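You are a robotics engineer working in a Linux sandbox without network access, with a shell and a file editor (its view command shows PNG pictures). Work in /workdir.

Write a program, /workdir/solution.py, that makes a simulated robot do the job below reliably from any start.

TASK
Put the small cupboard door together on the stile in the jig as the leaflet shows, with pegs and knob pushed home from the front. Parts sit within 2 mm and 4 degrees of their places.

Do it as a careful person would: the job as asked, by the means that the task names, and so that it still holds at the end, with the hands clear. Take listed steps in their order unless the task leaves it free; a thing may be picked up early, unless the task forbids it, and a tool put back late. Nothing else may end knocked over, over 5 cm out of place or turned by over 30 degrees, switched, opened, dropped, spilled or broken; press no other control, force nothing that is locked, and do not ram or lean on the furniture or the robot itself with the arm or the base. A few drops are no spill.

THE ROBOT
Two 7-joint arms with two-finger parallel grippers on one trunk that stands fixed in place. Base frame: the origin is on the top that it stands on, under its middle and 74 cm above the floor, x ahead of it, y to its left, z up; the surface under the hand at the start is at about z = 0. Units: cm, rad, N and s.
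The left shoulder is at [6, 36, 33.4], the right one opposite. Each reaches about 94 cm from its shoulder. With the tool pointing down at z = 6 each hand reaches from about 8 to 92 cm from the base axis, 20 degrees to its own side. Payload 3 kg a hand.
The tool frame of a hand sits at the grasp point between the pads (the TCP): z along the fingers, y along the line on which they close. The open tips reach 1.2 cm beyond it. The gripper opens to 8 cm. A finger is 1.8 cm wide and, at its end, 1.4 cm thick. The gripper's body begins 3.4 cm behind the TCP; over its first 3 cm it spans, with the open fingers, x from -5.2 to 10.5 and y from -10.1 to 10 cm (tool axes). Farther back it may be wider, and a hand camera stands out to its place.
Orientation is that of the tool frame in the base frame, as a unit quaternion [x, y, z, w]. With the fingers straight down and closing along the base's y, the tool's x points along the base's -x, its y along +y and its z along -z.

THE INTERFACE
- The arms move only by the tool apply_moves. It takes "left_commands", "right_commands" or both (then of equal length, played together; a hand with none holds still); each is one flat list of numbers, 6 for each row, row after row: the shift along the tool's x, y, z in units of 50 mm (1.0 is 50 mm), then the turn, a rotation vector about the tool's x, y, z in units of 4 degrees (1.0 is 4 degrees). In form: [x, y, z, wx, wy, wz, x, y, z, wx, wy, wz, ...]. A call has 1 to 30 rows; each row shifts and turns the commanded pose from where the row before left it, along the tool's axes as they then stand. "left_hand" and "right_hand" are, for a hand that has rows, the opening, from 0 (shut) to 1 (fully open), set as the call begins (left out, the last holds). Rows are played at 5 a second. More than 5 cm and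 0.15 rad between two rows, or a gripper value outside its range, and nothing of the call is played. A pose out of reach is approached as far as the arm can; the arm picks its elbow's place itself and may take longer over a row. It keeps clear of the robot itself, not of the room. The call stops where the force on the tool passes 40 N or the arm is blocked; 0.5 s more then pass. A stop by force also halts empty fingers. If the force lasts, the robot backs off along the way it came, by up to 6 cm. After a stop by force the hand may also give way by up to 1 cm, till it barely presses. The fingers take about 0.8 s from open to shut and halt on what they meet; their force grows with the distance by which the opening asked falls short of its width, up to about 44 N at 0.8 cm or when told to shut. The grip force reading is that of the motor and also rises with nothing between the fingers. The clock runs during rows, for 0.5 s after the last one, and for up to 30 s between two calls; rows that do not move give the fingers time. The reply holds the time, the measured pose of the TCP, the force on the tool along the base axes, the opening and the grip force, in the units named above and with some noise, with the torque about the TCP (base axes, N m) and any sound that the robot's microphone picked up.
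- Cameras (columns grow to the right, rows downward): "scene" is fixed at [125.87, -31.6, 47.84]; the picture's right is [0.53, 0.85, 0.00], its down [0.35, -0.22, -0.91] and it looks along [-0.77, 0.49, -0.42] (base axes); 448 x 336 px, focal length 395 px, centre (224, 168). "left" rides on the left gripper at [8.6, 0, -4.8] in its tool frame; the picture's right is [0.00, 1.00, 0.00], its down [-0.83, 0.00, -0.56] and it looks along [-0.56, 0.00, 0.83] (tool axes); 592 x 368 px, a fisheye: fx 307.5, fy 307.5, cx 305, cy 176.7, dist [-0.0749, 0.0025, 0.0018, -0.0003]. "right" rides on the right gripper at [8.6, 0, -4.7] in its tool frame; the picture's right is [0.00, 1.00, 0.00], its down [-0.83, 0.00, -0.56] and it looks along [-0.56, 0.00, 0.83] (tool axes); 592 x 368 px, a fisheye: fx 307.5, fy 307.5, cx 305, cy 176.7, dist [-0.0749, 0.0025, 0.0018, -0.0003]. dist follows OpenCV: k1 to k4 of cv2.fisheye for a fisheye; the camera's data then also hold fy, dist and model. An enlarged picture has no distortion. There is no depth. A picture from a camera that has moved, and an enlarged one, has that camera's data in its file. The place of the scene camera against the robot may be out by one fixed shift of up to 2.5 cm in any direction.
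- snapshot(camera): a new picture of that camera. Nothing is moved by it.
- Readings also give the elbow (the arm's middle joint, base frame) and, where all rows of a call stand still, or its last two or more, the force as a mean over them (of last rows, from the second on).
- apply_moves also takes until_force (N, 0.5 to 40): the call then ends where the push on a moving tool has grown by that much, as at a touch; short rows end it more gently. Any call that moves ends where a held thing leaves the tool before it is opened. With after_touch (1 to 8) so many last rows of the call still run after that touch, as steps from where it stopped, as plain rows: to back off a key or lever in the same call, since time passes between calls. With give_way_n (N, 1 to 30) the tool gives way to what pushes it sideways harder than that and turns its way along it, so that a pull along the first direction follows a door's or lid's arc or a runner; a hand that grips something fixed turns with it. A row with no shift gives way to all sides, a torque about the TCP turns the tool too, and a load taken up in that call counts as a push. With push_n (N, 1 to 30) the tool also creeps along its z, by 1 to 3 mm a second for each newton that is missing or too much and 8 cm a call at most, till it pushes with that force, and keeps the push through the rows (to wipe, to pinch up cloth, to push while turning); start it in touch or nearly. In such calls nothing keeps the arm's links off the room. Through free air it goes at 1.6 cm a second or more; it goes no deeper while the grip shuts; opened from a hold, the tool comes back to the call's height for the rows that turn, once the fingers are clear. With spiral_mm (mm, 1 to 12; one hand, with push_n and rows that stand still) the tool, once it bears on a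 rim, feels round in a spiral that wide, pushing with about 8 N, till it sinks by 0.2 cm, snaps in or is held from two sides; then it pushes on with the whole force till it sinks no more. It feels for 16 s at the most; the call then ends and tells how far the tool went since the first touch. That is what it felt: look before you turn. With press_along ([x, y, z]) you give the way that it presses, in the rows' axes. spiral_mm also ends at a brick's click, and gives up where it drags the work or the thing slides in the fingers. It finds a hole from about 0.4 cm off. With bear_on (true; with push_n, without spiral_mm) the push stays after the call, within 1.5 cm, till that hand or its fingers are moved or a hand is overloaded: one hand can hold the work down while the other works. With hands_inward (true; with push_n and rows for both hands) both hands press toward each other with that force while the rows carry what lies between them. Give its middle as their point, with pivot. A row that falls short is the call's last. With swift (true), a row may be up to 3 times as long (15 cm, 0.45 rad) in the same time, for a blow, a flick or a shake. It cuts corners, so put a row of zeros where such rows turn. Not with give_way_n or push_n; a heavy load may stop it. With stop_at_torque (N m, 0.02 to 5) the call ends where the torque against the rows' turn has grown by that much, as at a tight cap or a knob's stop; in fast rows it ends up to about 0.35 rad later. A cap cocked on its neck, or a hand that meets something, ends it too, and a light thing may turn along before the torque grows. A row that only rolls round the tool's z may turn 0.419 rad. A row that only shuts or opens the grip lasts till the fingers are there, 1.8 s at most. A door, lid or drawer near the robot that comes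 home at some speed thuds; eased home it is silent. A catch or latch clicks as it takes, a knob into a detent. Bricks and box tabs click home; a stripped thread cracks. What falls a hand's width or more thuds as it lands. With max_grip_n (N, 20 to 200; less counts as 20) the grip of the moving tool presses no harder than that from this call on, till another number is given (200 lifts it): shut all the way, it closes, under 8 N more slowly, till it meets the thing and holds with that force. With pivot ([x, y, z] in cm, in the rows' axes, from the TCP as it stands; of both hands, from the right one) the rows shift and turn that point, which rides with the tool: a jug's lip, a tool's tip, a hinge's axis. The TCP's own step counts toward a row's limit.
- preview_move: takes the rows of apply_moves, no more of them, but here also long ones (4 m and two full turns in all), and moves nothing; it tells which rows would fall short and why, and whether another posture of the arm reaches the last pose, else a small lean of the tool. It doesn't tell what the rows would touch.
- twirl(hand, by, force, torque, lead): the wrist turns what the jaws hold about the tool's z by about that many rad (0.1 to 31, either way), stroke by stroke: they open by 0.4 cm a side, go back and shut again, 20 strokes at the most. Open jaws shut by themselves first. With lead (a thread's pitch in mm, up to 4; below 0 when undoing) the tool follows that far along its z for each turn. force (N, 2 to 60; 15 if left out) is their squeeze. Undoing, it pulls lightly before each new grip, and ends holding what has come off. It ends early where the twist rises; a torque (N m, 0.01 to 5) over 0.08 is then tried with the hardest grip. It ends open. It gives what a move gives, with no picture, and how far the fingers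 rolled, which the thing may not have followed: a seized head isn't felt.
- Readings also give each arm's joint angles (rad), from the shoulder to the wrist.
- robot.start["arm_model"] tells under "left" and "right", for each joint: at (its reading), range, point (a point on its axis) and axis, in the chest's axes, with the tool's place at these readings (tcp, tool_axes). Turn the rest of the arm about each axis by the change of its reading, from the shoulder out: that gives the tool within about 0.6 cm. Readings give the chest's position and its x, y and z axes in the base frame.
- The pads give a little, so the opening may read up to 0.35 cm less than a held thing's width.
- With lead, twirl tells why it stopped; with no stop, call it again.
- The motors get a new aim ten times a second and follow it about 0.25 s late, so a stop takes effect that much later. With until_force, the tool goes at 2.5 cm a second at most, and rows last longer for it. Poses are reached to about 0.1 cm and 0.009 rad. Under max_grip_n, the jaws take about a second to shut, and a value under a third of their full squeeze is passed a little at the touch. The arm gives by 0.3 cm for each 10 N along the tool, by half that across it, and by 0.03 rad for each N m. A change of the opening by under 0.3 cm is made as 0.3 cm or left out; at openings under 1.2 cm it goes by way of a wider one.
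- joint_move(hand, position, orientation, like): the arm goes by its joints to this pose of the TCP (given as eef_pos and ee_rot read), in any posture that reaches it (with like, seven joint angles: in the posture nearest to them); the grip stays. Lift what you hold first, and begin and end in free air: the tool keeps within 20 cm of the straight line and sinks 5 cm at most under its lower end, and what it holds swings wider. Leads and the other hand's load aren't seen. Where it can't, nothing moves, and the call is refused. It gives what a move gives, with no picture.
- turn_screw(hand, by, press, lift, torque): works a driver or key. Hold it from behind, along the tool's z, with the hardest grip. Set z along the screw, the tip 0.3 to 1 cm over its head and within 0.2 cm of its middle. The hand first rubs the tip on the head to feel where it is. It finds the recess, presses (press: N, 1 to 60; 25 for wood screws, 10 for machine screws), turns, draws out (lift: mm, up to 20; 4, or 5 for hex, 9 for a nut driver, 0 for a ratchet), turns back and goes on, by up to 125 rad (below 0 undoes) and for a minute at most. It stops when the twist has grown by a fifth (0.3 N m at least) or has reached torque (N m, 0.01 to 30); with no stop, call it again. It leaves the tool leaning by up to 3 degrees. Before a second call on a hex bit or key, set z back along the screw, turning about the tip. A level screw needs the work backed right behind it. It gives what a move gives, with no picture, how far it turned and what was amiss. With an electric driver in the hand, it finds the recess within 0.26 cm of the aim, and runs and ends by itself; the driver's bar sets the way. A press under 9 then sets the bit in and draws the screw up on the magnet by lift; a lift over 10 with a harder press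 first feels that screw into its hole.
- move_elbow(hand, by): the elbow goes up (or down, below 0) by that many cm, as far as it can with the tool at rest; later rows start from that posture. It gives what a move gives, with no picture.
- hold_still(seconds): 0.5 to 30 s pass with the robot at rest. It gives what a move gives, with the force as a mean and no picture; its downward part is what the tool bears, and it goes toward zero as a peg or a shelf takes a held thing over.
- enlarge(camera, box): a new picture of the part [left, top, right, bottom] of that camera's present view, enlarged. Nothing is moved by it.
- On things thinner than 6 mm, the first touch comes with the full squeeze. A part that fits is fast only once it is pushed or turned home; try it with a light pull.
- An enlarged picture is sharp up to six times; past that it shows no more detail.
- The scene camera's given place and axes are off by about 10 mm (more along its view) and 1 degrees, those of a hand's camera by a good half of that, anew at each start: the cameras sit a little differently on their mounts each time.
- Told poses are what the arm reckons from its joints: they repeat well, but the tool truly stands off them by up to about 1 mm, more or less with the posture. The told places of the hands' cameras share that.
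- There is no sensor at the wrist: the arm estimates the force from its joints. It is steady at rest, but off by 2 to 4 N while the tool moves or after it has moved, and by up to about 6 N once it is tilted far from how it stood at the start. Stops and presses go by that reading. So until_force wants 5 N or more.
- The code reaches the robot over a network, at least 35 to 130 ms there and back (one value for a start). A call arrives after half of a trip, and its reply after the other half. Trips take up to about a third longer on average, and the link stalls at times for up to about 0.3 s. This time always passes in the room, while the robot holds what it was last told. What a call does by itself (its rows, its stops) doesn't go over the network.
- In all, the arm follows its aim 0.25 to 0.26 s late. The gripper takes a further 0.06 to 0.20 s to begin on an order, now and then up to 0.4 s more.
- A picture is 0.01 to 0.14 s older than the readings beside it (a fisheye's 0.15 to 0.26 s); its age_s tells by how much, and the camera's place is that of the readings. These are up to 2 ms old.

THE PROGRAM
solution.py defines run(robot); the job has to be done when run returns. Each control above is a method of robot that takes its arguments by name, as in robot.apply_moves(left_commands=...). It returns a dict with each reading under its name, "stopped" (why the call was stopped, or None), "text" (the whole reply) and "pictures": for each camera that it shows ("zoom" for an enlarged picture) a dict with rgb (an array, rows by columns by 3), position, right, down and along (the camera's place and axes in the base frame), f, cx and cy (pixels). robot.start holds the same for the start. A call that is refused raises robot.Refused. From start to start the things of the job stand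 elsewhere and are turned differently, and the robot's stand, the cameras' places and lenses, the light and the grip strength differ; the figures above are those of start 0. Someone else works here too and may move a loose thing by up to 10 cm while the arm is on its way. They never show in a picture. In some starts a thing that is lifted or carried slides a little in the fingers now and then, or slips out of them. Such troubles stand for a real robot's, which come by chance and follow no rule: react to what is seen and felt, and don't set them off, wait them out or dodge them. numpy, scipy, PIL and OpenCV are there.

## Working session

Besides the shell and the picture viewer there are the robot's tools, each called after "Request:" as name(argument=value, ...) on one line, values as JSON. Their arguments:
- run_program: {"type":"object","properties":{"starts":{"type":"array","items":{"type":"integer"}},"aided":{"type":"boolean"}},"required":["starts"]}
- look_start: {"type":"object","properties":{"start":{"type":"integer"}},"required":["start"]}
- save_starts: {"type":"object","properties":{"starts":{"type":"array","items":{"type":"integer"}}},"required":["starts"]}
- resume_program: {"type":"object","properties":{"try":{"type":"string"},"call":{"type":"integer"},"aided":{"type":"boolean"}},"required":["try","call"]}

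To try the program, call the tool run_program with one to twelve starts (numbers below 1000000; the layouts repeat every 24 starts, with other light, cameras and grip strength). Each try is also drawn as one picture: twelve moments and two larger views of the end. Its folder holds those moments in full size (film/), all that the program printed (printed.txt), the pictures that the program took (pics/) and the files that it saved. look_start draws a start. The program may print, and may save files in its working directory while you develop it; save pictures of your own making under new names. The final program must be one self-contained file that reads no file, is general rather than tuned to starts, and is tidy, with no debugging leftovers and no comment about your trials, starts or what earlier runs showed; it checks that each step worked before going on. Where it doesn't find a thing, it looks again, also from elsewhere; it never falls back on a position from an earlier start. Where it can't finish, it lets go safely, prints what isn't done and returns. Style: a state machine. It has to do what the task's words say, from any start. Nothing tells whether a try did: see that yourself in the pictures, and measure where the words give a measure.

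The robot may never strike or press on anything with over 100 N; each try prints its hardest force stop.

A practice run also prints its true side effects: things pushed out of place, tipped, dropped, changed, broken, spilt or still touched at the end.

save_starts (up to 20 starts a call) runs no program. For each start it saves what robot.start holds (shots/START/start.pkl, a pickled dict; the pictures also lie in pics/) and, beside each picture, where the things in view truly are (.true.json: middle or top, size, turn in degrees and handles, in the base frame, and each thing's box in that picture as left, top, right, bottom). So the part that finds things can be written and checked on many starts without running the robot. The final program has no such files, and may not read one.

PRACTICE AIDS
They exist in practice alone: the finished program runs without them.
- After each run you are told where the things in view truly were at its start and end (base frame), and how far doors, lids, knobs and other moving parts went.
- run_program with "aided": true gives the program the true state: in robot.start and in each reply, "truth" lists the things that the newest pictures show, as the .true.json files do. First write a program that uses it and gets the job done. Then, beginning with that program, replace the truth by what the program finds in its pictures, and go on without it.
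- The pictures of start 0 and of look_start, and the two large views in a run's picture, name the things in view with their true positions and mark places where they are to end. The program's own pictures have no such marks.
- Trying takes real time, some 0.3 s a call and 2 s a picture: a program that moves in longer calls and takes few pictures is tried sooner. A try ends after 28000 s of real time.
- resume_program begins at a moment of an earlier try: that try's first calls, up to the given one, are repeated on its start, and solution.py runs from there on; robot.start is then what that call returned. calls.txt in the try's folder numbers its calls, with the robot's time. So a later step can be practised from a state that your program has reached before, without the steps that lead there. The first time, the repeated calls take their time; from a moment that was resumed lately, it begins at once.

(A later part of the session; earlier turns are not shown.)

```bash
cd /workdir; cat src/j_job.py
```

```text
# ----------------------------------------------------------------------------
# The job
# ----------------------------------------------------------------------------
State = enum.Enum("State", "SURVEY SEARCH SORT CHOOSE SLIDE TAKE LAY_DOWN INSERT VERIFY PRESS CHECK "
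                           "RECOVER FINISH END")
HOME = 0.12          # a part that stands out by less than this is home
TOLERANCE = 0.19     # and by less than this, once more pushing brings nothing
SETBACKS = 10        # so many may come between one part going home and the next


class Job:
    """The state machine. Each state is the method of its name, which returns the next state."""

    def __init__(self, robot):
        self.rig = Rig(robot)
        self.bench = Bench(self.rig)
        self.slot = self.part = self.plan = self.trouble = None
        self.state, self.setbacks, self.tries = State.SURVEY, 0, 0

    def run(self):
        while self.state is not State.END:
            log("---", self.state.name) if self.state.name not in "CHOOSE TAKE INSERT VERIFY" else None  # DBG
            checkpoint(self) if self.state.name in "CHOOSE CHECK" else None  # DBG
            try:
                self.state = getattr(self, self.state.name.lower())()
            except (Trouble, self.rig.robot.Refused) as trouble:
                log("!!! trouble in", self.state.name, trouble)  # DBG
                self.trouble, self.setbacks = trouble, self.setbacks + 1
                self.state = State.RECOVER if self.setbacks <= SETBACKS else State.FINISH

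    # -- finding -------------------------------------------------------------
    def survey(self):
        if not self.bench.survey():
            raise Trouble("the board does not show clearly")
        return State.SEARCH if self.bench.lost else State.SORT

    def search(self):
        bench = self.bench
        near = bench.lost[0].near
        bench.reset()
        bench.search(carry(bench.home, self.rig.rng.uniform((-35, -15, 0), (25, 20, 0))) if near is None else near)
        if bench.lost:
            bench.lost = [Lost(lost.kind, None) if lost.near is near else lost for lost in bench.lost]
            bench.survey()
        if bench.lost:
            raise Trouble(f"a {bench.lost[0].kind} is not to be found")
        return State.SORT

    def sort(self):
        """Tell the middle rail from the end rails, and their grooved sides, by looking at the sides."""
        bench = self.bench
        rails = [b for b in bench.bodies if b.kind == "rail"]
        for rail, side in itertools.product(bench.loose("rail"), (-1, 1)):
            if sort_rails(rails)[2] < 1.9 and abs(rail.grooves[int(side > 0)]) < 0.7 and not bench.read_side(rail, side):
                bench.lose(rail, rail.middle)
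                bench.views = []
                return State.SEARCH
        if bench.views:
            bench.calibrate()
        middle, ends, lead = sort_rails(rails)
        log("lead", lead)  # DBG
        if lead < 0.7:
            return self.make_room(sorted(bench.loose("rail"), key=lambda rail: np.abs(rail.grooves).sum()))
        middle.shape = MIDDLE_RAIL
        for rail, side in ends.items():
            rail.shape = END_RAIL
            if side == 0:
                rail.place, rail.grooves = rail.place @ turn(Z, math.pi), rail.grooves[::-1]
        return State.CHOOSE

    # -- planning ------------------------------------------------------------
    def plan_for(self, part, slot):
        def liking(tools, targets):
            """A hand is better whose camera looks down, at the leading end, and into the place."""
            tips = np.einsum("nba,nb->na", tools[:, :3, :3], targets[:, :3, 3] + slot.lead * slot.way - tools[:, :3, 3])
            sight = unit(carry(inv(CAMERA_MOUNT), tips))
            into = np.einsum("nab,nb->na", (tools @ CAMERA_MOUNT)[:, :3, :3], sight) @ slot.way
            return (3 * np.maximum(np.arccos(sight[:, 2]) - 0.4, 0) + 5 * np.maximum(0.5 - into, 0)
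                    + 2 * (tools[:, 2, 0] > 0.5))

        place = moved(slot.pose, -(0.3 if slot.is_pin else 0) * slot.way)
        return choose(self.rig, part, [place @ t for t in slot.turns], (slot.depth + 3.5) * slot.way, liking)

    def errands(self):
        """The best order for what comes next, as slot, part and plan; all rails are thought through together."""
        bench = self.bench
        step = next(step for step in bench.steps if not all(slot.part for slot in step))
        slots = [slot for slot in step if not slot.part]
        parts = [p for p in bench.loose(step[0].kind) if (p.shape is MIDDLE_RAIL) == (step[0].name == "middle rail")]
        orders = []
        for slot, part in itertools.product(slots if step[0].kind == "rail" else slots[:1], parts):
            orders.append([(slot, part, self.plan_for(part, slot))])
            if part.kind == "rail" and len(bench.loose("rail")) > 1:
                before = part.place
                slot.part, part.base, part.place = part, bench.hinge, slot.place
                orders[-1] += self.errands()
                slot.part, part.base, part.place = None, bench.board, before
        return min(orders, key=lambda order: sum(plan.cost if plan else 100 - k for k, (_, _, plan) in enumerate(order)))

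    def choose(self):
        bench = self.bench
        bench.reset()
        self.tries = 0
        if bench.lost:
            return State.SEARCH
        if any(rail.shape is RAIL for rail in bench.loose("rail")):
            return State.SORT
        self.slot = next((slot for slot in bench.slots if slot.part and not slot.done), None)
        if self.slot:
            return State.VERIFY
        if all(slot.done for slot in bench.slots):
            return State.CHECK
        errands = self.errands()
        awkward = [part for _, part, plan in errands if plan is None]
        if awkward:
            try:
                return self.make_room(awkward)
            except Trouble:
                if errands[0][2] is None:
                    raise
        self.slot, self.part, self.plan = errands[0]
        return State.TAKE

    def resting_places(self, part):
        bench = self.bench
        if part.kind == "rail":
            return [spot @ t for spot in free_spots(self.rig, bench.board, part) for t in HALF_TURNS]
        taken = [b.middle for b in bench.loose() if b is not part]
        racks = [bench.board.pose @ place for place in RACKS[part.kind]]
        turns = next(slot.turns for slot in bench.slots if slot.kind == part.kind)
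        return [rack @ t for rack in racks if all(norm(rack[:3, 3] - m) > 2.5 for m in taken) for t in turns]

    def make_room(self, parts):
        """Plan to lay or slide one of the parts, or else a rail next to one, to where it is easy to take."""
        bench = self.bench
        neighbours = [rail for rail in bench.loose("rail") if rail not in parts
                      and any(rail.boxes.gaps(np.eye(4)[None], part.boxes)[0] < 3 for part in parts)]
        self.slot = None
        for self.part in sorted(parts + neighbours, key=lambda part: part.moves // 3):
            if self.part.moves >= 6:
                continue
            lay = choose(self.rig, self.part, self.resting_places(self.part), -LIFT * Z, sure=False)
            slide = None
            if self.part.kind == "rail" and not (lay and lay.hold.sure):
                slide = choose_slide(self.rig, bench.board, self.part)
            if lay or slide:
                self.plan = slide or lay
                self.part.moves += 1
                return State.SLIDE if slide else State.TAKE
        raise Trouble(f"no hand can get at the {parts[0].kind}")

    # -- handling ------------------------------------------------------------
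    def approach(self, arm, part, q, gap):
        """Bring the hand before the part and look at it once more. Tells whether it is there."""
        rig = self.rig
        rig.park(rig.other(arm))
        rig.jaws(arm, gap)
        rig.travel(arm, q)
        before = part.pose
        if not self.bench.refit(part, arm):
            self.bench.lose(part, part.middle)
            return False
        far, angle = apart(before, part.pose)
        return far < 0.8 and (angle < 0.12 or part.kind in ("peg", "knob"))

    def slide(self):
        """Press on a lying rail with both fingertips and draw it along."""
        rig, rail, plan, arm = self.rig, self.part, self.plan, self.plan.arm
        log("=====", "slide", arm.name, untwist(rail.place), untwist(inv(self.bench.board.pose) @ plan.target))  # DBG
        if not self.approach(arm, rail, plan.q, PRESS_GAP):
            return State.CHOOSE
        touch = rail.pose @ plan.tool
        rig.settle(arm, moved(touch, 0.8 * Z), within=0.1)
        if rig.glide(arm, moved(touch, -0.7 * Z), 0.2, until_force=5) or abs(arm.middle[2] - touch[2, 3]) > 0.5:
            raise Trouble("the fingertips did not meet the rail's top")
        grip = inv(rail.pose) @ arm.pose
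        rig.play(arm, [np.zeros(6)] * 5 + rig.rows(arm.pose, plan.target @ grip, 0.6), push_n=7,
                 press_along=(-arm.pose[2, :3]).tolist())
        place = arm.pose @ inv(grip)
        place = between(rail.pose, place, 0.8)
        rail.pose = moved(arm.pose @ inv(grip), (rail.middle[2] - (arm.pose @ inv(grip))[2, 3]) * Z)
        rig.glide(arm, moved(arm.pose, 1.5 * Z))
        rig.glide(arm, arm.pose @ shift(z=-BACK))
        if not self.bench.refit(rail, arm, 3.0, 0.5):
            self.bench.lose(rail, rail.middle)
        return State.CHOOSE

    def grasp(self, arm, part, hold, before):
        """Go from so far before the grip to it, and shut the fingers on the part."""
        rig, grip = self.rig, part.pose @ hold.tool
        rig.settle(arm, moved(grip, before), within=0.08)
        if not rig.glide(arm, grip, 0.5, until_force=9):
            raise Trouble(f"the hand met something on its way to the {part.kind}")
        rig.settle(arm, grip, 0.5, within=0.06)
        rig.jaws(arm, 0)
        log("shut", arm.gap, hold.width, arm.force)  # DBG
        if abs(arm.gap + 0.08 - hold.width) > (0.25 if hold.sure else 0.45):
            raise Trouble(f"the fingers missed the {part.kind}")
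        part.base, part.place = arm, inv(hold.tool)
        arm.load, arm.hold = part, hold

    def take(self):
        rig, part, arm, hold = self.rig, self.part, self.plan.arm, self.plan.hold
        F = inv(self.bench.board.pose) @ self.plan.target @ hold.tool  # DBG
        log("=====", self.slot.name if self.slot else "lay " + part.kind, arm.name, round(self.plan.cost, 1), hold.sure, "x", F[:3, 0], "z", F[:3, 2], "at", F[:3, 3])  # DBG
        if not self.approach(arm, part, self.plan.q_pick, hold.gap):
            return State.CHOOSE
        part.rest = part.place
        self.grasp(arm, part, hold, -3.5 * (part.pose @ hold.tool)[:3, 2])
        if not rig.glide(arm, moved(arm.pose, LIFT * Z), 1.0):
            raise Trouble(f"the {part.kind} did not come up")
        return State.INSERT if self.slot else State.LAY_DOWN

    def let_go(self, arm, base):
        self.rig.jaws(arm, arm.gap + 0.9)
        arm.load.ride(base)
        arm.load = None
        self.rig.glide(arm, arm.pose @ shift(z=-BACK))

    def lay_down(self):
        rig, bench, part, arm, target = self.rig, self.bench, self.part, self.plan.arm, self.plan.target
        rig.travel(arm, self.plan.q_place)
        target = inv(bench.board.pose) @ target
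        bench.measure(arm, around(part), bench.board.pose @ target)
        goal = bench.board.pose @ target @ inv(part.place)
        rig.settle(arm, moved(goal, (3.2 if part.kind == "panel" else 1.2) * Z), within=0.05)
        rig.glide(arm, moved(goal, -0.4 * Z), 0.3, until_force=6)
        if abs(arm.middle[2] - goal[2, 3]) > 0.6:
            raise Trouble(f"the {part.kind} did not come to rest")
        self.let_go(arm, bench.board)
        part.place = target
        if not bench.refit(part, arm, 1.5, 0.3):
            bench.lose(part, part.middle)
        return State.CHOOSE

    def tool_for(self, ahead):
        """The tool's pose with the held part so far before its place."""
        slot, part = self.slot, self.part
        return moved(slot.nearest(part.pose, slot.pose), -ahead * slot.way) @ inv(part.place)

    def line_up(self, arm, ahead, afresh):
        """Hold the part so far before the mouth of its place, and measure the two against each other."""
        slot, part, axes = self.slot, self.part, self.bench.hinge.pose[:3, :3]
        self.rig.settle(arm, moved(self.tool_for(slot.depth + ahead), afresh * axes @ slot.aside), within=0.06)
        mouth = moved(slot.pose, (slot.lead - slot.depth) * slot.way)
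        points = np.vstack([end + CORNERS * slot.window @ axes.T
                            for end in (part.middle + slot.lead * slot.way, mouth[:3, 3])])
        held, door = self.bench.measure(arm, points, mouth, afresh)
        if door < 0.5:
            self.bench.moved = True
            raise Trouble("the door is not where it was")
        if held < 0.4:
            raise Trouble(f"the {part.kind} does not show in the hand")

    def push(self, arm, aim, force, step=0.3):
        """Push the held part on till so much is left or the force is reached. Gives what is left."""
        slot, part = self.slot, self.part
        self.rig.glide(arm, self.tool_for(aim), step, until_force=force)
        if arm.gap < arm.hold.width - 0.4:
            raise Trouble(f"the {part.kind} left the fingers")
        left = (self.tool_for(0)[:3, 3] - arm.middle) @ slot.way
        log("pushed", force, "left", round(left, 3), arm.force @ self.bench.hinge.pose[:3, :3], untwist(inv(self.tool_for(left)) @ arm.pose))  # DBG
        return left

    def feel_in(self, arm):
        """Let the held part, which bears on a rim, feel round for its way in."""
        reply = self.rig.play(arm, np.zeros((3, 6)), push_n=10, spiral_mm=3.5,
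                              press_along=(self.slot.way @ arm.pose[:3, :3]).tolist())
        log("spiral", reply["text"].split("\n")[-1][:200])  # DBG
        off = arm.middle - self.tool_for(0)[:3, 3]
        self.bench.board.pose = moved(self.bench.board.pose, off - (off @ self.slot.way) * self.slot.way)

    def drive_home(self, arm):
        """Push the held part in, harder only once it has entered, and let go of it."""
        slot, part = self.slot, self.part
        if slot.pinched:
            left = self.push(arm, 0.1, 7)
        else:
            left = self.push(arm, -0.4, 10)
            if left > 0.3 and self.tries:
                self.feel_in(arm)
                left = self.push(arm, -0.4, 10)
            for force in (20, 30):
                entered = left < (slot.depth - 0.45 if part.kind != "panel" else 0.3)
                if entered and (left > 0.08 or slot.is_pin and force == 20):
                    left = self.push(arm, -0.1 - 0.03 * force, force, 0.15)
        if left > (1.0 if slot.is_pin else 0.3):
            raise Trouble(f"the {part.kind} does not go in")
        slot.part, slot.plan, part.slot = part, self.plan, slot
        self.let_go(arm, self.bench.hinge)
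        return State.PRESS if slot.pinched else State.VERIFY

    def insert(self):
        rig, slot, part, arm = self.rig, self.slot, self.part, self.plan.arm
        if apart(arm.pose, self.tool_for(slot.depth + 2))[0] > 3:
            rig.travel(arm, self.plan.q_place)
        self.bench.reset()
        self.line_up(arm, 2.0, True)
        self.line_up(arm, 0.6, False)
        rig.settle(arm, self.tool_for(slot.depth + 0.4))
        if part.kind == "panel":
            if self.push(arm, slot.depth - 2.0, 10) > slot.depth - 1.7:
                raise Trouble("the panel does not pass between the tenons")
            rig.settle(arm, self.tool_for(slot.depth - 2.0))
        return self.drive_home(arm)

    def verify(self):
        slot, bench = self.slot, self.bench
        out = bench.inspect(slot)
        if out is None:
            bench.lose(slot.part, slot.part.middle)
            raise Trouble(f"the {slot.name} is not in its place")
        if out > (HOME if slot.presses < 2 else TOLERANCE):
            return State.PRESS
        slot.done, self.setbacks = True, 0
        return State.CHOOSE

    def press(self):
        """Bring home a part that stands out: pinch it against its stile, or take hold and push again."""
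        rig, slot, part = self.rig, self.slot, self.slot.part
        slot.presses += 1
        if slot.presses > 5:
            self.trouble = Trouble(f"the {slot.name} does not go home")
            return State.FINISH
        if slot.pinched:
            return self.pinch_home()
        self.part, self.plan = part, slot.plan
        arm, hold = self.plan.arm, self.plan.hold
        rig.park(rig.other(arm))
        rig.jaws(arm, hold.width + 0.9)
        rig.travel(arm, self.plan.q_place)
        if self.bench.standing_out(slot, self.bench.look(arm, around(part, 2.0))) is None:
            return State.VERIFY
        target = inv(self.bench.home) @ self.plan.target
        part.pose = moved(self.bench.board.pose @ target, part.middle - (self.bench.board.pose @ target)[:3, 3])
        self.grasp(arm, part, hold, -3 * slot.way)
        slot.part = part.slot = None
        return self.drive_home(arm)

    def pinch_home(self):
        rig, slot, part = self.rig, self.slot, self.slot.part
        head = -part.shape.edges[:, 0, 1].min()
        width = head + 2.0

        def tool(lean, side):
            return slot.pose @ shift(0, 2 - width / 2, 0) @ turn(X, math.pi * (slot.place[2, 2] < 0)) @ pinch(side * Y, lean, (0, 0, 0))

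        self.bench.reset()
        ways = list(itertools.product((0, -0.3, 0.3), (-1, 1)))
        tools, plans = np.array([tool(*way) for way in ways]), []
        for arm in rig.arms:
            q, costs = postures_along(rig, arm, tools, [-BACK * tools[:, :3, 2]], rig.obstacles(arm, alone=True))
            plans += [(cost + abs(way[0]), arm, posture, way) for cost, posture, way in zip(costs, q, ways)]
        cost, arm, q, way = min(plans, key=lambda plan: plan[0])
        if not np.isfinite(cost):
            raise Trouble(f"no hand reaches over the {slot.name}")
        rig.park(rig.other(arm))
        rig.jaws(arm, width + 3.4)
        rig.travel(arm, q)
        if self.bench.standing_out(slot, self.bench.look(arm, around(part, 2.5))) is not None:
            rig.settle(arm, tool(*way) @ shift(z=-4), within=0.08)
            if not rig.glide(arm, tool(*way), 0.5, until_force=9):
                raise Trouble(f"the hand met something over the {slot.name}")
            rig.settle(arm, tool(*way), 0.5, within=0.06)
            rig.jaws(arm, 0)
            rig.read(rig.robot.hold_still(seconds=0.7))
            log("pinched", arm.name, arm.gap, width, arm.force @ self.bench.hinge.pose[:3, :3])  # DBG
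            rig.jaws(arm, width + 2.0)
            rig.glide(arm, arm.pose @ shift(z=-BACK))
        return State.VERIFY

    def check(self):
        self.trouble = None
        return State.FINISH

    # -- when something went wrong ---------------------------------------------
    def recover(self):
        rig, bench = self.rig, self.bench
        rig.unseen = Boxes()
        rig.read(rig.robot.hold_still(seconds=1.0))
        for arm in rig.arms:
            part = arm.load
            if part and arm.gap > 0.2:
                return self.recover_held(arm, part)
            if part:
                near, arm.load = part.middle, None
                part.base, part.place = bench.board, part.rest
                if norm((near - part.middle)[:2]) > 3:
                    bench.lose(part, near)
            if rig.clearance(arm, arm.q, rig.shell(arm), rig.obstacles(arm))[0] < 1.5:
                rig.jaws(arm, arm.gap + 0.9)
                rig.glide(arm, arm.pose @ shift(z=-BACK), until_force=15)
        return State.CHOOSE if bench.home is not None and "board" not in str(self.trouble) else State.SURVEY

    def recover_held(self, arm, part):
        """Draw the part back, then try its place again or lay it down to take it afresh."""
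        rig, slot = self.rig, self.slot
        if slot and apart(arm.pose, self.tool_for(slot.depth / 2))[0] < slot.depth / 2 + 1.5:
            left = (self.tool_for(0)[:3, 3] - arm.middle) @ slot.way
            rig.glide(arm, moved(arm.pose, (left - slot.depth - 2) * slot.way), 0.6)
        self.tries += 1
        if self.tries > 3:
            return State.FINISH
        return State.INSERT if slot else State.LAY_DOWN

    def finish(self):
        undone = [slot.name for slot in self.bench.slots if not slot.done]
        print(f"Not done: {', '.join(undone)} ({self.trouble})" if undone else "The door is together.")
        self.setbacks = -99
        if not undone:
            for arm in self.rig.arms:
                self.rig.park(arm)
        return State.END


def run(robot):
    (restored(robot) if robot.start["time"] > 1 else Job(robot)).run()  # DBG
    return  # DBG
    Job(robot).run()
```

```bash
cd /workdir; cat src/d_vision.py src/f_find.py
```

```text
# ----------------------------------------------------------------------------
# Pictures and the fitting of shapes to their edges
# ----------------------------------------------------------------------------
class Lens:
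    """How a camera truly sits against its told pose, and the board's warmth in it."""

    def __init__(self):
        self.fix, self.blue = np.eye(4), -0.24


class View:
    """One picture as that of a pinhole camera."""

    def __init__(self, picture, lens, robot_boxes=None):
        rgb = np.asarray(picture["rgb"])
        self.f, self.centre = float(picture["f"]), np.array([picture["cx"], picture["cy"]]) - 0.5
        self.valid = np.ones(rgb.shape[:2], bool)
        if picture.get("model") == "fisheye":
            old = np.array([[self.f, 0, self.centre[0]], [0, picture["fy"], self.centre[1]], [0, 0, 1]])
            self.f, self.centre = 0.8 * self.f, np.array([400.0, 260.0])
            new = np.array([[self.f, 0, self.centre[0]], [0, self.f, self.centre[1]], [0, 0, 1]])
            maps = cv2.fisheye.initUndistortRectifyMap(old, np.array(picture["dist"], float), np.eye(3),
                                                       new, (800, 520), cv2.CV_32FC1)
            self.valid = cv2.remap(np.ones(rgb.shape[:2], np.float32), *maps, cv2.INTER_LINEAR) > 0.99
            rgb = cv2.remap(rgb, *maps, cv2.INTER_LINEAR)
        self.rgb, self.lens = rgb, lens
        self.robot_boxes = Boxes() if robot_boxes is None else robot_boxes
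        axes = np.column_stack([picture["right"], picture["down"], picture["along"]])
        self.told = pose(Rotation.from_matrix(axes).as_matrix(), picture["position"])
        self.sway, self.base = np.eye(4), None
        soft = cv2.GaussianBlur(rgb.astype(np.float32), (0, 0), 0.7)
        logs = np.log(soft + 12)
        self.warmth = logs[..., 0] - logs[..., 2]
        self.redness = logs[..., 0] - logs[..., 1]
        self.light = soft.mean(axis=2)
        self.layers = np.dstack([np.sqrt(self.light + 8) / 7, self.warmth, self.redness])

    @property
    def pose(self):
        m = self.told @ self.lens.fix @ self.sway
        return m if self.base is None else self.base.pose @ m

    def ride(self, base, home):
        """From now on keep to the body as it was seen at its home pose."""
        self.base, self.told = base, inv(home) @ self.told
        return self

    @property
    def eye(self):
        return self.pose[:3, 3]

    def project(self, points):
        """Pixels of the points, and which of them are in the picture."""
        p = carry(inv(self.pose), points)
        pixels = self.centre + self.f * p[..., :2] / np.maximum(p[..., 2:], 0.5)
        rows, columns = self.valid.shape
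        inside = ((p[..., 2] > 0.5) & (pixels[..., 0] > 1) & (pixels[..., 1] > 1)
                  & (pixels[..., 0] < columns - 2) & (pixels[..., 1] < rows - 2))
        return pixels, inside & self.pick(self.valid, pixels)

    @staticmethod
    def pick(image, pixels):
        column = np.clip(pixels[..., 0] + 0.5, 0, image.shape[1] - 1).astype(int)
        row = np.clip(pixels[..., 1] + 0.5, 0, image.shape[0] - 1).astype(int)
        return image[row, column]

    def covered(self, boxes):
        """The pixels that the boxes cover."""
        mask = np.zeros(self.valid.shape, np.uint8)
        for m, half in zip(inv(self.pose) @ boxes.poses, boxes.halves):
            p = carry(m, CORNERS * half)
            ahead, behind = p[p[:, 2] > 1], p[p[:, 2] <= 1]
            if len(ahead):
                cuts = [a + (b - a) * (a[2] - 1) / (a[2] - b[2]) for a in ahead for b in behind]
                p = np.vstack([ahead] + cuts)
                pixels = np.clip(self.centre + self.f * p[:, :2] / p[:, 2:], -3e4, 3e4)
                cv2.fillConvexPoly(mask, cv2.convexHull(pixels.round().astype(np.int32)), 1)
        return mask > 0

    def blue(self, board, around):
        """The warmth of the board's blue in this picture."""
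        points = carry(board.pose, grid(np.arange(-33, 34, 1.5), np.arange(-15, 16, 1.5), [DECK + 0.05]))
        pixels, seen = self.project(points)
        seen[seen] = ~(boxes_of(around) + self.robot_boxes).hide(self.eye, points[seen])
        if seen.sum() > 30:
            self.lens.blue = float(np.percentile(self.pick(self.warmth, pixels[seen]), 45))
        return self.lens.blue

    def outline(self, body, screens, count=400, by_colour=False):
        """Points on the body's visible edges (in its frame) and the edges' normals in the picture.

        by_colour takes only the outline against the ground, with the normals toward the warmer side.
        """
        edges = body.shape.edges
        sight = unit(carry(inv(body.pose), self.eye) - edges[:, :2].mean(axis=1))
        one, two = (sight * edges[:, 2]).sum(axis=1), (sight * edges[:, 3]).sum(axis=1)
        thin = np.minimum(np.abs(one), np.abs(two)) < 0.06
        rim = one * two < 0
        keep = np.where(body.shape.smooth, rim, (np.maximum(one, two) > 0.06) & (rim | ~thin))
        if by_colour:
            keep &= edges[:, 4].any(axis=1) & (rim | (one == two))
        edges = edges[keep]
        ends = carry(inv(self.pose) @ body.pose, edges[:, :2])
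        lengths = norm(edges[:, 1] - edges[:, 0], axis=1)
        seen = norm(np.cross(ends[:, 1] - ends[:, 0], unit(ends.mean(axis=1))), axis=1)
        marks = np.concatenate([[0], np.cumsum(seen)])
        if marks[-1] < 1e-6:
            return np.zeros((0, 3)), np.zeros((0, 2))
        step = max(marks[-1] / (4 * count), 3 * norm(ends, axis=2).min() / self.f)
        places = np.arange(step / 2, marks[-1], step)
        which = np.searchsorted(marks, places) - 1
        share = (places - marks[which]) / seen[which]
        way = edges[which, 1] - edges[which, 0]
        points = edges[which, 0] + share[:, None] * way
        world = carry(body.pose, points)
        pixels, good = self.project(world)
        ahead, _ = self.project(carry(body.pose, points + 0.02 * way / lengths[which, None]))
        good[good] = ~(screens.grown(-0.03) + self.robot_boxes).hide(self.eye, world[good])
        chosen = np.nonzero(good)[0]
        if len(chosen) > count:
            chosen = chosen[np.linspace(0, len(chosen) - 1, count).astype(int)]
        normals = unit(ahead - pixels)[:, ::-1] * [1, -1]
        if by_colour:
            aside, _ = self.project(carry(body.pose, points + 0.02 * edges[which, 4]))
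            normals *= np.sign(((aside - pixels) * normals).sum(axis=1))[:, None]
        return points[chosen], normals[chosen]

    def edges_near(self, pixels, normals, reach, by_colour=False):
        """Offsets and strengths of the clearest edges that cross each normal."""
        stride = max(1.0, reach / 14)
        offsets = np.arange(-math.ceil(reach / stride) - 2, math.ceil(reach / stride) + 3) * stride
        layers = self.layers if stride < 1.5 else cv2.GaussianBlur(self.layers, (0, 0), 0.5 * stride)
        tangents = normals[:, ::-1] * [-1, 1]
        strips = []
        for aside in (-2 * stride, 0, 2 * stride):
            grid = (pixels + aside * tangents)[:, None] + offsets[:, None] * normals[:, None]
            strip = cv2.remap(layers, grid.astype(np.float32), None, cv2.INTER_LINEAR,
                              borderMode=cv2.BORDER_REPLICATE)
            strips.append(strip[:, 2:] - strip[:, :-2])
        if by_colour:
            slope = 0.6 * np.min([strip[..., 1] for strip in strips], axis=0)
        else:
            slope = norm(sum(strips), axis=2) / 3 - 0.5 * norm(strips[0] - strips[2], axis=2)
        before, here, after = slope[:, :-2], slope[:, 1:-1], slope[:, 2:]
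        peaks = np.where((here >= before) & (here > after), here, 0)
        best = np.argsort(-peaks, axis=1)[:, :4]
        before, here, after, strength = (np.take_along_axis(a, best, 1) for a in (before, here, after, peaks))
        fine = 0.5 * (after - before) / np.maximum(2 * here - before - after, 1e-6)
        return offsets[2:-2][best] + stride * np.clip(fine, -0.5, 0.5), strength


FAINT = 0.035


def fit(views, slack, around=(), rough=(), reach=(0.3, 0.15, 0.08), count=300):
    """Move bodies, lenses and views till the bodies' edges meet those in the views.

    slack maps each of them to how far it may go: six numbers in its own frame, a pair of a frame
    and such numbers, or None for a body that only goes along with its base. rough and reach list
    how far, in cm, each round looks: first for steps in colour, then for any edge.
    Returns for each body the share of its visible edge points that lie on an edge, and their number.
    """
    bodies = [thing for thing in slack if isinstance(thing, Body)]
    things = [thing for thing in slack if slack[thing] is not None]
    fields = [{Lens: "fix", View: "sway"}.get(type(thing), "place") for thing in things]
    column = {thing: 6 * k for k, thing in enumerate(things)}
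    state, origin, pivot, widths = np.zeros(6 * len(things)), {}, {}, []
    for thing, field in zip(things, fields):
        given = slack[thing]
        pivot[thing] = inv(thing.pose) @ given[0] if len(given) == 2 else np.eye(4)
        origin[thing] = thing.place if field == "place" else np.eye(4)
        widths.append(np.maximum(given[1] if len(given) == 2 else given, 1e-5))
        if field != "place":
            state[column[thing]:column[thing] + 6] = untwist(getattr(thing, field))
    stiffness = 1 / np.concatenate(widths + [np.zeros(0)]) ** 2

    tally = {}
    for span, by_colour in [(r, True) for r in rough] + [(r, False) for r in reach]:
        screens = boxes_of(bodies + [b for b in around if b not in slack])
        groups = []
        for view, body in itertools.product(views, bodies):
            points, normals = view.outline(body, screens, count, by_colour)
            if len(points) >= 4:
                world = carry(body.pose, points)
                pixels, _ = view.project(world)
                width = max(3.0, span * view.f / np.median(norm(world - view.eye, axis=1)))
                offsets, strength = view.edges_near(pixels, normals, width, by_colour)
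                aims = (pixels * normals).sum(axis=1)[:, None] + offsets
                groups.append((view, body, points, normals, aims, strength, width))
        for share in (0.7, 0.5, 0.3, 0.2) if things else (0.2,):
            square, pull = np.diag(stiffness), -stiffness * state
            tally = {body: np.zeros(2) for body in bodies}
            for view, body, points, normals, aims, strength, width in groups:
                p = carry(inv(view.pose) @ body.pose, points)
                pixels = view.centre + view.f * p[:, :2] / p[:, 2:]
                misses = aims - (pixels * normals).sum(axis=1)[:, None]
                scale = max(0.9, share * width)
                belief = np.clip(strength / 0.12, 0, 1) * (strength > FAINT) / (1 + (misses / scale) ** 2) ** 2
                miss = np.take_along_axis(misses, belief.argmax(axis=1)[:, None], 1)[:, 0]
                weight = belief.max(axis=1) / max(1.0, 0.5 * scale) ** 2 * min(1.0, 120 / len(points))
                near = max(1.3, 0.03 * view.f / np.median(p[:, 2]))
                tally[body] += ((np.abs(misses) < near) & (strength > FAINT)).any(axis=1).sum(), len(points)
                grad = np.column_stack([normals, -(normals * p[:, :2]).sum(axis=1) / p[:, 2]]) * view.f / p[:, 2:]
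                blocks = [(column[c], -np.hstack([grad, np.cross(p, grad)])) for c in (view.lens, view) if c in column]
                for mover, sign in [(b, 1) for b in body.lineage()] + [(view.base, -1)]:
                    if mover in column:
                        into = inv(mover.pose @ pivot[mover]) @ view.pose
                        turned = grad @ into[:3, :3].T
                        blocks.append((column[mover], sign * np.hstack([turned, np.cross(carry(into, p), turned)])))
                for i, a in blocks:
                    pull[i:i + 6] += a.T @ (weight * miss)
                    for j, b in blocks:
                        square[i:i + 6, j:j + 6] += a.T @ (weight[:, None] * b)
            state += np.linalg.solve(square, pull)
            for thing, field in zip(things, fields):
                step = twist(state[column[thing]:column[thing] + 6])
                setattr(thing, field, origin[thing] @ pivot[thing] @ step @ inv(pivot[thing]))
    return {body: (float(hits / max(total, 1)), int(total)) for body, (hits, total) in tally.items()}


def overall(shares):
    """The share of all edge points of a fit that lie on an edge."""
    return sum(share * count for share, count in shares) / max(1, sum(count for _, count in shares))


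# ----------------------------------------------------------------------------
# Finding things
# ----------------------------------------------------------------------------
def on_table(places):
    """Poses from rows of x, y and turn."""
    places = np.atleast_2d(places)
    m = np.tile(np.eye(4), (len(places), 1, 1))
    m[:, 0, 0] = m[:, 1, 1] = np.cos(places[:, 2])
    m[:, 1, 0], m[:, 0, 1] = np.sin(places[:, 2]), -np.sin(places[:, 2])
    m[:, :2, 3] = places[:, :2]
    return m


def likeness(views, images, poses, points, pattern):
    """How well the images, read at the points of each pose, follow the pattern (-1 to 1)."""
    score = np.zeros(len(poses))
    for first in range(0, len(poses), 2000):
        part = poses[first:first + 2000]
        world = points @ part[:, :3, :3].transpose(0, 2, 1) + part[:, None, :3, 3]
        total, weight = 0, 0.35 * len(points)
        for view, image in zip(views, images):
            pixels, seen = view.project(world)
            values = view.pick(image, pixels)
            count = np.maximum(seen.sum(axis=1), 1)
            a = (values - ((values * seen).sum(axis=1) / count)[:, None]) * seen
            b = (pattern - ((pattern * seen).sum(axis=1) / count)[:, None]) * seen
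            total += count * (a * b).sum(axis=1) / np.sqrt(
                ((a * a).sum(axis=1) + 0.002 * count) * ((b * b).sum(axis=1) + 0.05 * count))
            weight += count
        score[first:first + 2000] = total / weight
    return score


def climb(score, places, spread, rng, rounds=7, width=20):
    """The best place near the most promising ones, and its score."""
    values = score(places)
    for k in range(rounds):
        best = np.argsort(-values)[:max(3, width - 4 * k)]
        trials = np.repeat(places[best], 30, axis=0)
        trials += rng.normal(size=trials.shape) * spread * 0.7 ** k
        places, values = np.vstack([places[best], trials]), np.concatenate([values[best], score(trials)])
    return places[values.argmax()], values.max()


def edge_maps(view, reach):
    """For four directions, how near each pixel is to an edge across that direction (0 to 1)."""
    right, down = (cv2.Sobel(view.layers, cv2.CV_32F, k, 1 - k, scale=0.25) for k in (1, 0))
    maps = []
    for angle in np.arange(4) * math.pi / 4:
        across = norm(math.cos(angle) * right + math.sin(angle) * down, axis=2)
        aslant = norm(math.cos(angle) * down - math.sin(angle) * right, axis=2)
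        edge = (across > FAINT + 0.015) & (across > 1.3 * aslant)
        maps.append(np.exp(-cv2.distanceTransform((~edge).astype(np.uint8), cv2.DIST_L2, 3) / reach))
    return np.array(maps)


def seek(views, body, pivot, spread, slack, around, rng):
    """Search round the body's pose, so far in the pivot's frame, and fit it where its edges match best.

    Returns the share of its edge points that lie on an edge.
    """
    start, screens, probes = body.pose, boxes_of(set(around) | {body}), []
    for view in views:
        points, normals = view.outline(body, screens, 80)
        if len(points) > 10:
            directions = np.round(np.arctan2(normals[:, 1], normals[:, 0]) / (math.pi / 4)).astype(int) % 4
            probes.append((view, points, directions, edge_maps(view, 0.15 * view.f / norm(body.middle - view.eye))))

    def score(steps):
        poses, total = pivot @ twist(steps) @ inv(pivot) @ start, np.zeros(len(steps))
        for view, points, directions, maps in probes:
            pixels, seen = view.project(points @ poses[:, :3, :3].transpose(0, 2, 1) + poses[:, None, :3, 3])
            column, row = (np.where(seen[..., None], pixels, 0) + 0.5).astype(int).transpose(2, 0, 1)
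            total += np.where(seen, maps[directions, row, column], 0.35).mean(axis=1)
        return total

    trials = []
    for wide in (0, 0.4, 1, 1):
        step = np.zeros(6)
        if wide:
            step, _ = climb(score, wide * rng.uniform(-1, 1, (2500, 6)) * spread, 0.1 * np.array(spread), rng, 5)
        body.pose = pivot @ twist(step) @ inv(pivot) @ start
        share, count = fit(views, {body: (pivot, slack)}, around, reach=(0.3, 0.15, 0.08), count=150)[body]
        trials.append((share * min(1, count / 40), body.pose))
        if trials[-1][0] > 0.82:
            break
    share, body.pose = max(trials, key=lambda trial: trial[0])
    log("seek", body.kind, [round(t[0], 2) for t in trials], untwist(inv(pivot) @ body.pose @ inv(start) @ pivot))  # DBG
    return share


def find_board(views, rng, near=None):
    """The board's pose from its colours: blue within its rim, wood in the jig, cherry in the racks."""
    blue = np.vstack([grid(np.arange(-33, 34, 6), (-15, -5, 0, 10, 15), [DECK]),
                      grid((-33, 33), np.arange(-12, 13, 4), [DECK])])
    table = np.vstack([grid(np.arange(-33, 34, 4), (-19.5, 19.5), [DECK]),
                       grid((-37.5, 37.5), np.arange(-16, 17, 3), [DECK])])
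    wood = np.vstack([grid(np.arange(-11, 12, 2), [5], [7.2]), grid(np.arange(-11, 12, 3), [-11], [3.4])])
    cherry = grid((23, 25, 27), (4, 11.5), (6, 9))
    points = np.vstack([blue, table, wood, cherry])
    pattern = np.repeat([-1.0, 0.2, 1.0, 2.0], [len(blue), len(table), len(wood), len(cherry)])
    images = [cv2.GaussianBlur(np.clip(v.warmth, -0.45, 0.3), (0, 0), v.f / 200) for v in views]
    if near is None:
        places = grid(np.arange(20, 85, 3.5), np.arange(-45, 46, 3.5), np.arange(0, 360, 7.5) * DEG)
    else:
        places = grid(np.arange(-12, 13, 2), np.arange(-12, 13, 2), np.arange(-12, 13, 3) * DEG)
        places += near[0, 3], near[1, 3], math.atan2(near[1, 0], near[0, 0])
    place, score = climb(lambda p: likeness(views, images, on_table(p), points, pattern),
                         places, np.array([1.5, 1.5, 0.05]), rng)
    return on_table(place)[0], score


def find_leaflet(views, board, rng):
    """The leaflet behind the board: a white sheet against all that is round it."""
    rings = [np.vstack([grid(np.arange(-20, 21, 2), (-out, 29.7 + out), [0]),
                        grid((-21 - out, 21 + out), np.arange(1, 29, 2), [0])]) for out in (-1.2, -0.4, 0.4, 1.2)]
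    points = carry(LEAFLET_SLOPE, np.vstack(rings))
    pattern = np.repeat([1.0, -1.0], len(points) // 2)
    images = [cv2.GaussianBlur(np.log(v.light + 12) + np.minimum(v.warmth, 0.08), (0, 0), v.f / 200) for v in views]
    places = grid(np.arange(-24, 25, 2), np.arange(14, 42, 1.5), np.arange(-30, 31, 4) * DEG)
    place, score = climb(lambda p: likeness(views, images, board.pose @ on_table(p), points, pattern),
                         places, np.array([1.0, 1.0, 0.03]), rng)
    return board.pose @ on_table(place)[0], score


class Hull:
    """Where in space all pictures show wood that belongs to no known body.

    The floor is as warm as wood, so only wood seen against the board, the table round it or,
    for less, the leaflet counts as proof.
    """

    def __init__(self, views, board, known):
        self.views, self.board, self.maps = views, board, []
        self.solids = boxes_of(known) + Boxes.span(both(99), both(99), (-9, 0)).at(board.pose)
        raised = boxes_of([b for b in known if b.kind != "leaflet"])
        raised = raised.only(raised.halves[:, 0] < 30).grown(0.05)
        ground = Boxes.span((-56, 48), (-21, 36), (-0.1, 0)).at(board.pose)
        for view in views:
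            shown = view.valid & ~view.covered(raised + view.robot_boxes)
            paper = view.covered(boxes_of([b for b in known if b.kind == "leaflet"]))
            pale = view.blue(board, known) + 0.26
            if (paper & shown).sum() > 2000:
                pale = np.where(paper, np.clip(np.percentile(view.warmth[paper & shown], 35), pale, pale + 0.08), pale)
            wood = np.clip((view.warmth - pale) / 0.1, 0, 1)
            doubt = np.log(0.2 + 0.8 * cv2.dilate(wood, np.ones((2, 2))))
            proof = np.where(paper, 0.3, view.covered(ground))
            self.maps.append((np.dstack([doubt, proof, np.ones_like(proof)]) * shown[..., None]).astype(np.float32))

    def at(self, points, enough=2):
        """How sure the pictures are of wood at each point (0 to 1), if so many proofs are enough."""
        total = 0
        for view, image in zip(self.views, self.maps):
            pixels, seen = view.project(points)
            total = total + seen[..., None] * view.pick(image, pixels)
        return np.exp(total[..., 0]) * np.minimum(total[..., 1] / enough, 1) * np.clip((total[..., 2] - 1) / 2, 0, 1)

    def filling(self, poses, inner, outer=None):
        """How well a shape with these inner and outer points fills the hull at each pose."""
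        spots = inner @ poses[:, :3, :3].transpose(0, 2, 1) + poses[:, None, :3, 3]
        if outer is None:
            return self.at(spots).mean(axis=1)
        flat = spots.reshape(-1, 3)
        near = self.solids.only(self.solids.distances(flat[::97]).min(axis=1) < 2)
        free = (near.distances(flat).min(axis=0, initial=1) > -0.05).reshape(spots.shape[:2])
        return (self.at(spots) * free).mean(axis=1) - 0.6 * self.filling(poses, outer)

    def lumps(self, near, within, step):
        """The connected parts of the hull within so far from a point, as lists of points, the surest first."""
        middle = carry(inv(self.board.pose), near)
        cells = [np.arange(max(m - within, low), min(m + within, high), step)
                 for m, low, high in zip(middle, (-52, -22), (46, 36))]
        points = carry(self.board.pose, np.stack(np.meshgrid(*cells, np.arange(0.5, 16, step)), axis=-1))
        inside = self.at(points) > 0.4
        inside[inside] = self.solids.distances(points[inside]).min(axis=0) > 0.25
        labels, count = ndimage.label(inside, np.ones((3, 3, 3)))
        return sorted((points[labels == k + 1] for k in range(count)),
                      key=lambda lump: -np.sort(self.at(lump, len(self.views)))[-50:].sum())

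    def guesses(self, shape, lump, rng):
        """The likeliest poses of the shape in a lump."""
        inner, outer = shape.probes(0.2, 60), shape.probes(-0.6, 40)
        seeds = rng.permutation(lump)[:200]
        poses = np.tile(TURNS, (len(seeds), 1, 1))
        poses[:, :3, 3] = np.repeat(seeds, len(TURNS), axis=0)
        poses = poses[np.argsort(-self.filling(poses, 0.8 * inner[:3]))[:5000]]
        poses = poses[np.argsort(-self.filling(poses, inner[:20]))[:800]]
        scores, found = self.filling(poses, inner, outer), []
        for _ in range(4):
            start = poses[scores.argmax()]
            scores[(norm(poses[:, :3, 3] - start[:3, 3], axis=1) < 0.3 * norm(inner[0]))
                   & (np.abs(np.einsum("nab,ab->nb", poses[:, :3, :3], start[:3, :3])).min(axis=1) > 0.8)] = -1
            best, score = climb(lambda p: self.filling(start @ twist(p), inner, outer), np.zeros((1, 6)),
                                np.array([0.4, 0.4, 0.4, 0.1, 0.1, 0.1]), rng, 6, 4)
            if score > 0.35:
                found.append(start @ twist(best))
        return found


TURNS = np.array([turn(Z, a) @ m for a in np.arange(0, 360, 12) * DEG for m in (np.eye(4), turn(X, 90 * DEG), turn(Y, 90 * DEG))]
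                 + [pose(m) for m in Rotation.random(200, 1).as_matrix()])


def levelled(m):
    """The pose tipped so that its most upright axis is plumb."""
    axis = m[:3, np.abs(m[2, :3]).argmax()]
    tip = Rotation.align_vectors([np.sign(axis[2]) * Z], [axis])[0].as_matrix()
    return pose(tip @ m[:3, :3], m[:3, 3])


def find_parts(kind, shape, wanted, views, board, known, rng, near=None, within=60):
    """Up to so many bodies of a shape, lying anyhow, that the known bodies do not account for."""
    extent = np.ptp(shape.edges[:, 0], axis=0)
    step = min(1.0, 0.2 * extent.max())
    found, hopeless = [], []
    while len(found) < wanted:
        hull = Hull(views, board, known + found)
        lumps = [lump for lump in hull.lumps(board.middle if near is None else near, within, step)
                 if len(lump) * step ** 3 > 0.12 * extent.prod() and not any(np.array_equal(lump, h) for h in hopeless)]
        for lump in lumps[:4]:
            trials = []
            for m in hull.guesses(shape, lump, rng):
                for start in (m, levelled(m), levelled(m) @ turn(np.eye(3)[extent.argmax()], 90 * DEG)):
                    body = Body(kind, shape, start)
                    share, count = fit(views, {body: [0.6, 0.6, 0.6, 0.15, 0.15, 0.15]}, known + found,
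                                       reach=(0.7, 0.35, 0.15), count=60)[body]
                    trials.append((share * min(1, count / 120), body))
                if max(t[0] for t in trials) > 0.72:
                    break
            share, body = max(trials, key=lambda t: t[0], default=(0, None))
            if share > 0.58:
                found.append(body)
                break
            hopeless.append(lump)
        else:
            break
    return found
```

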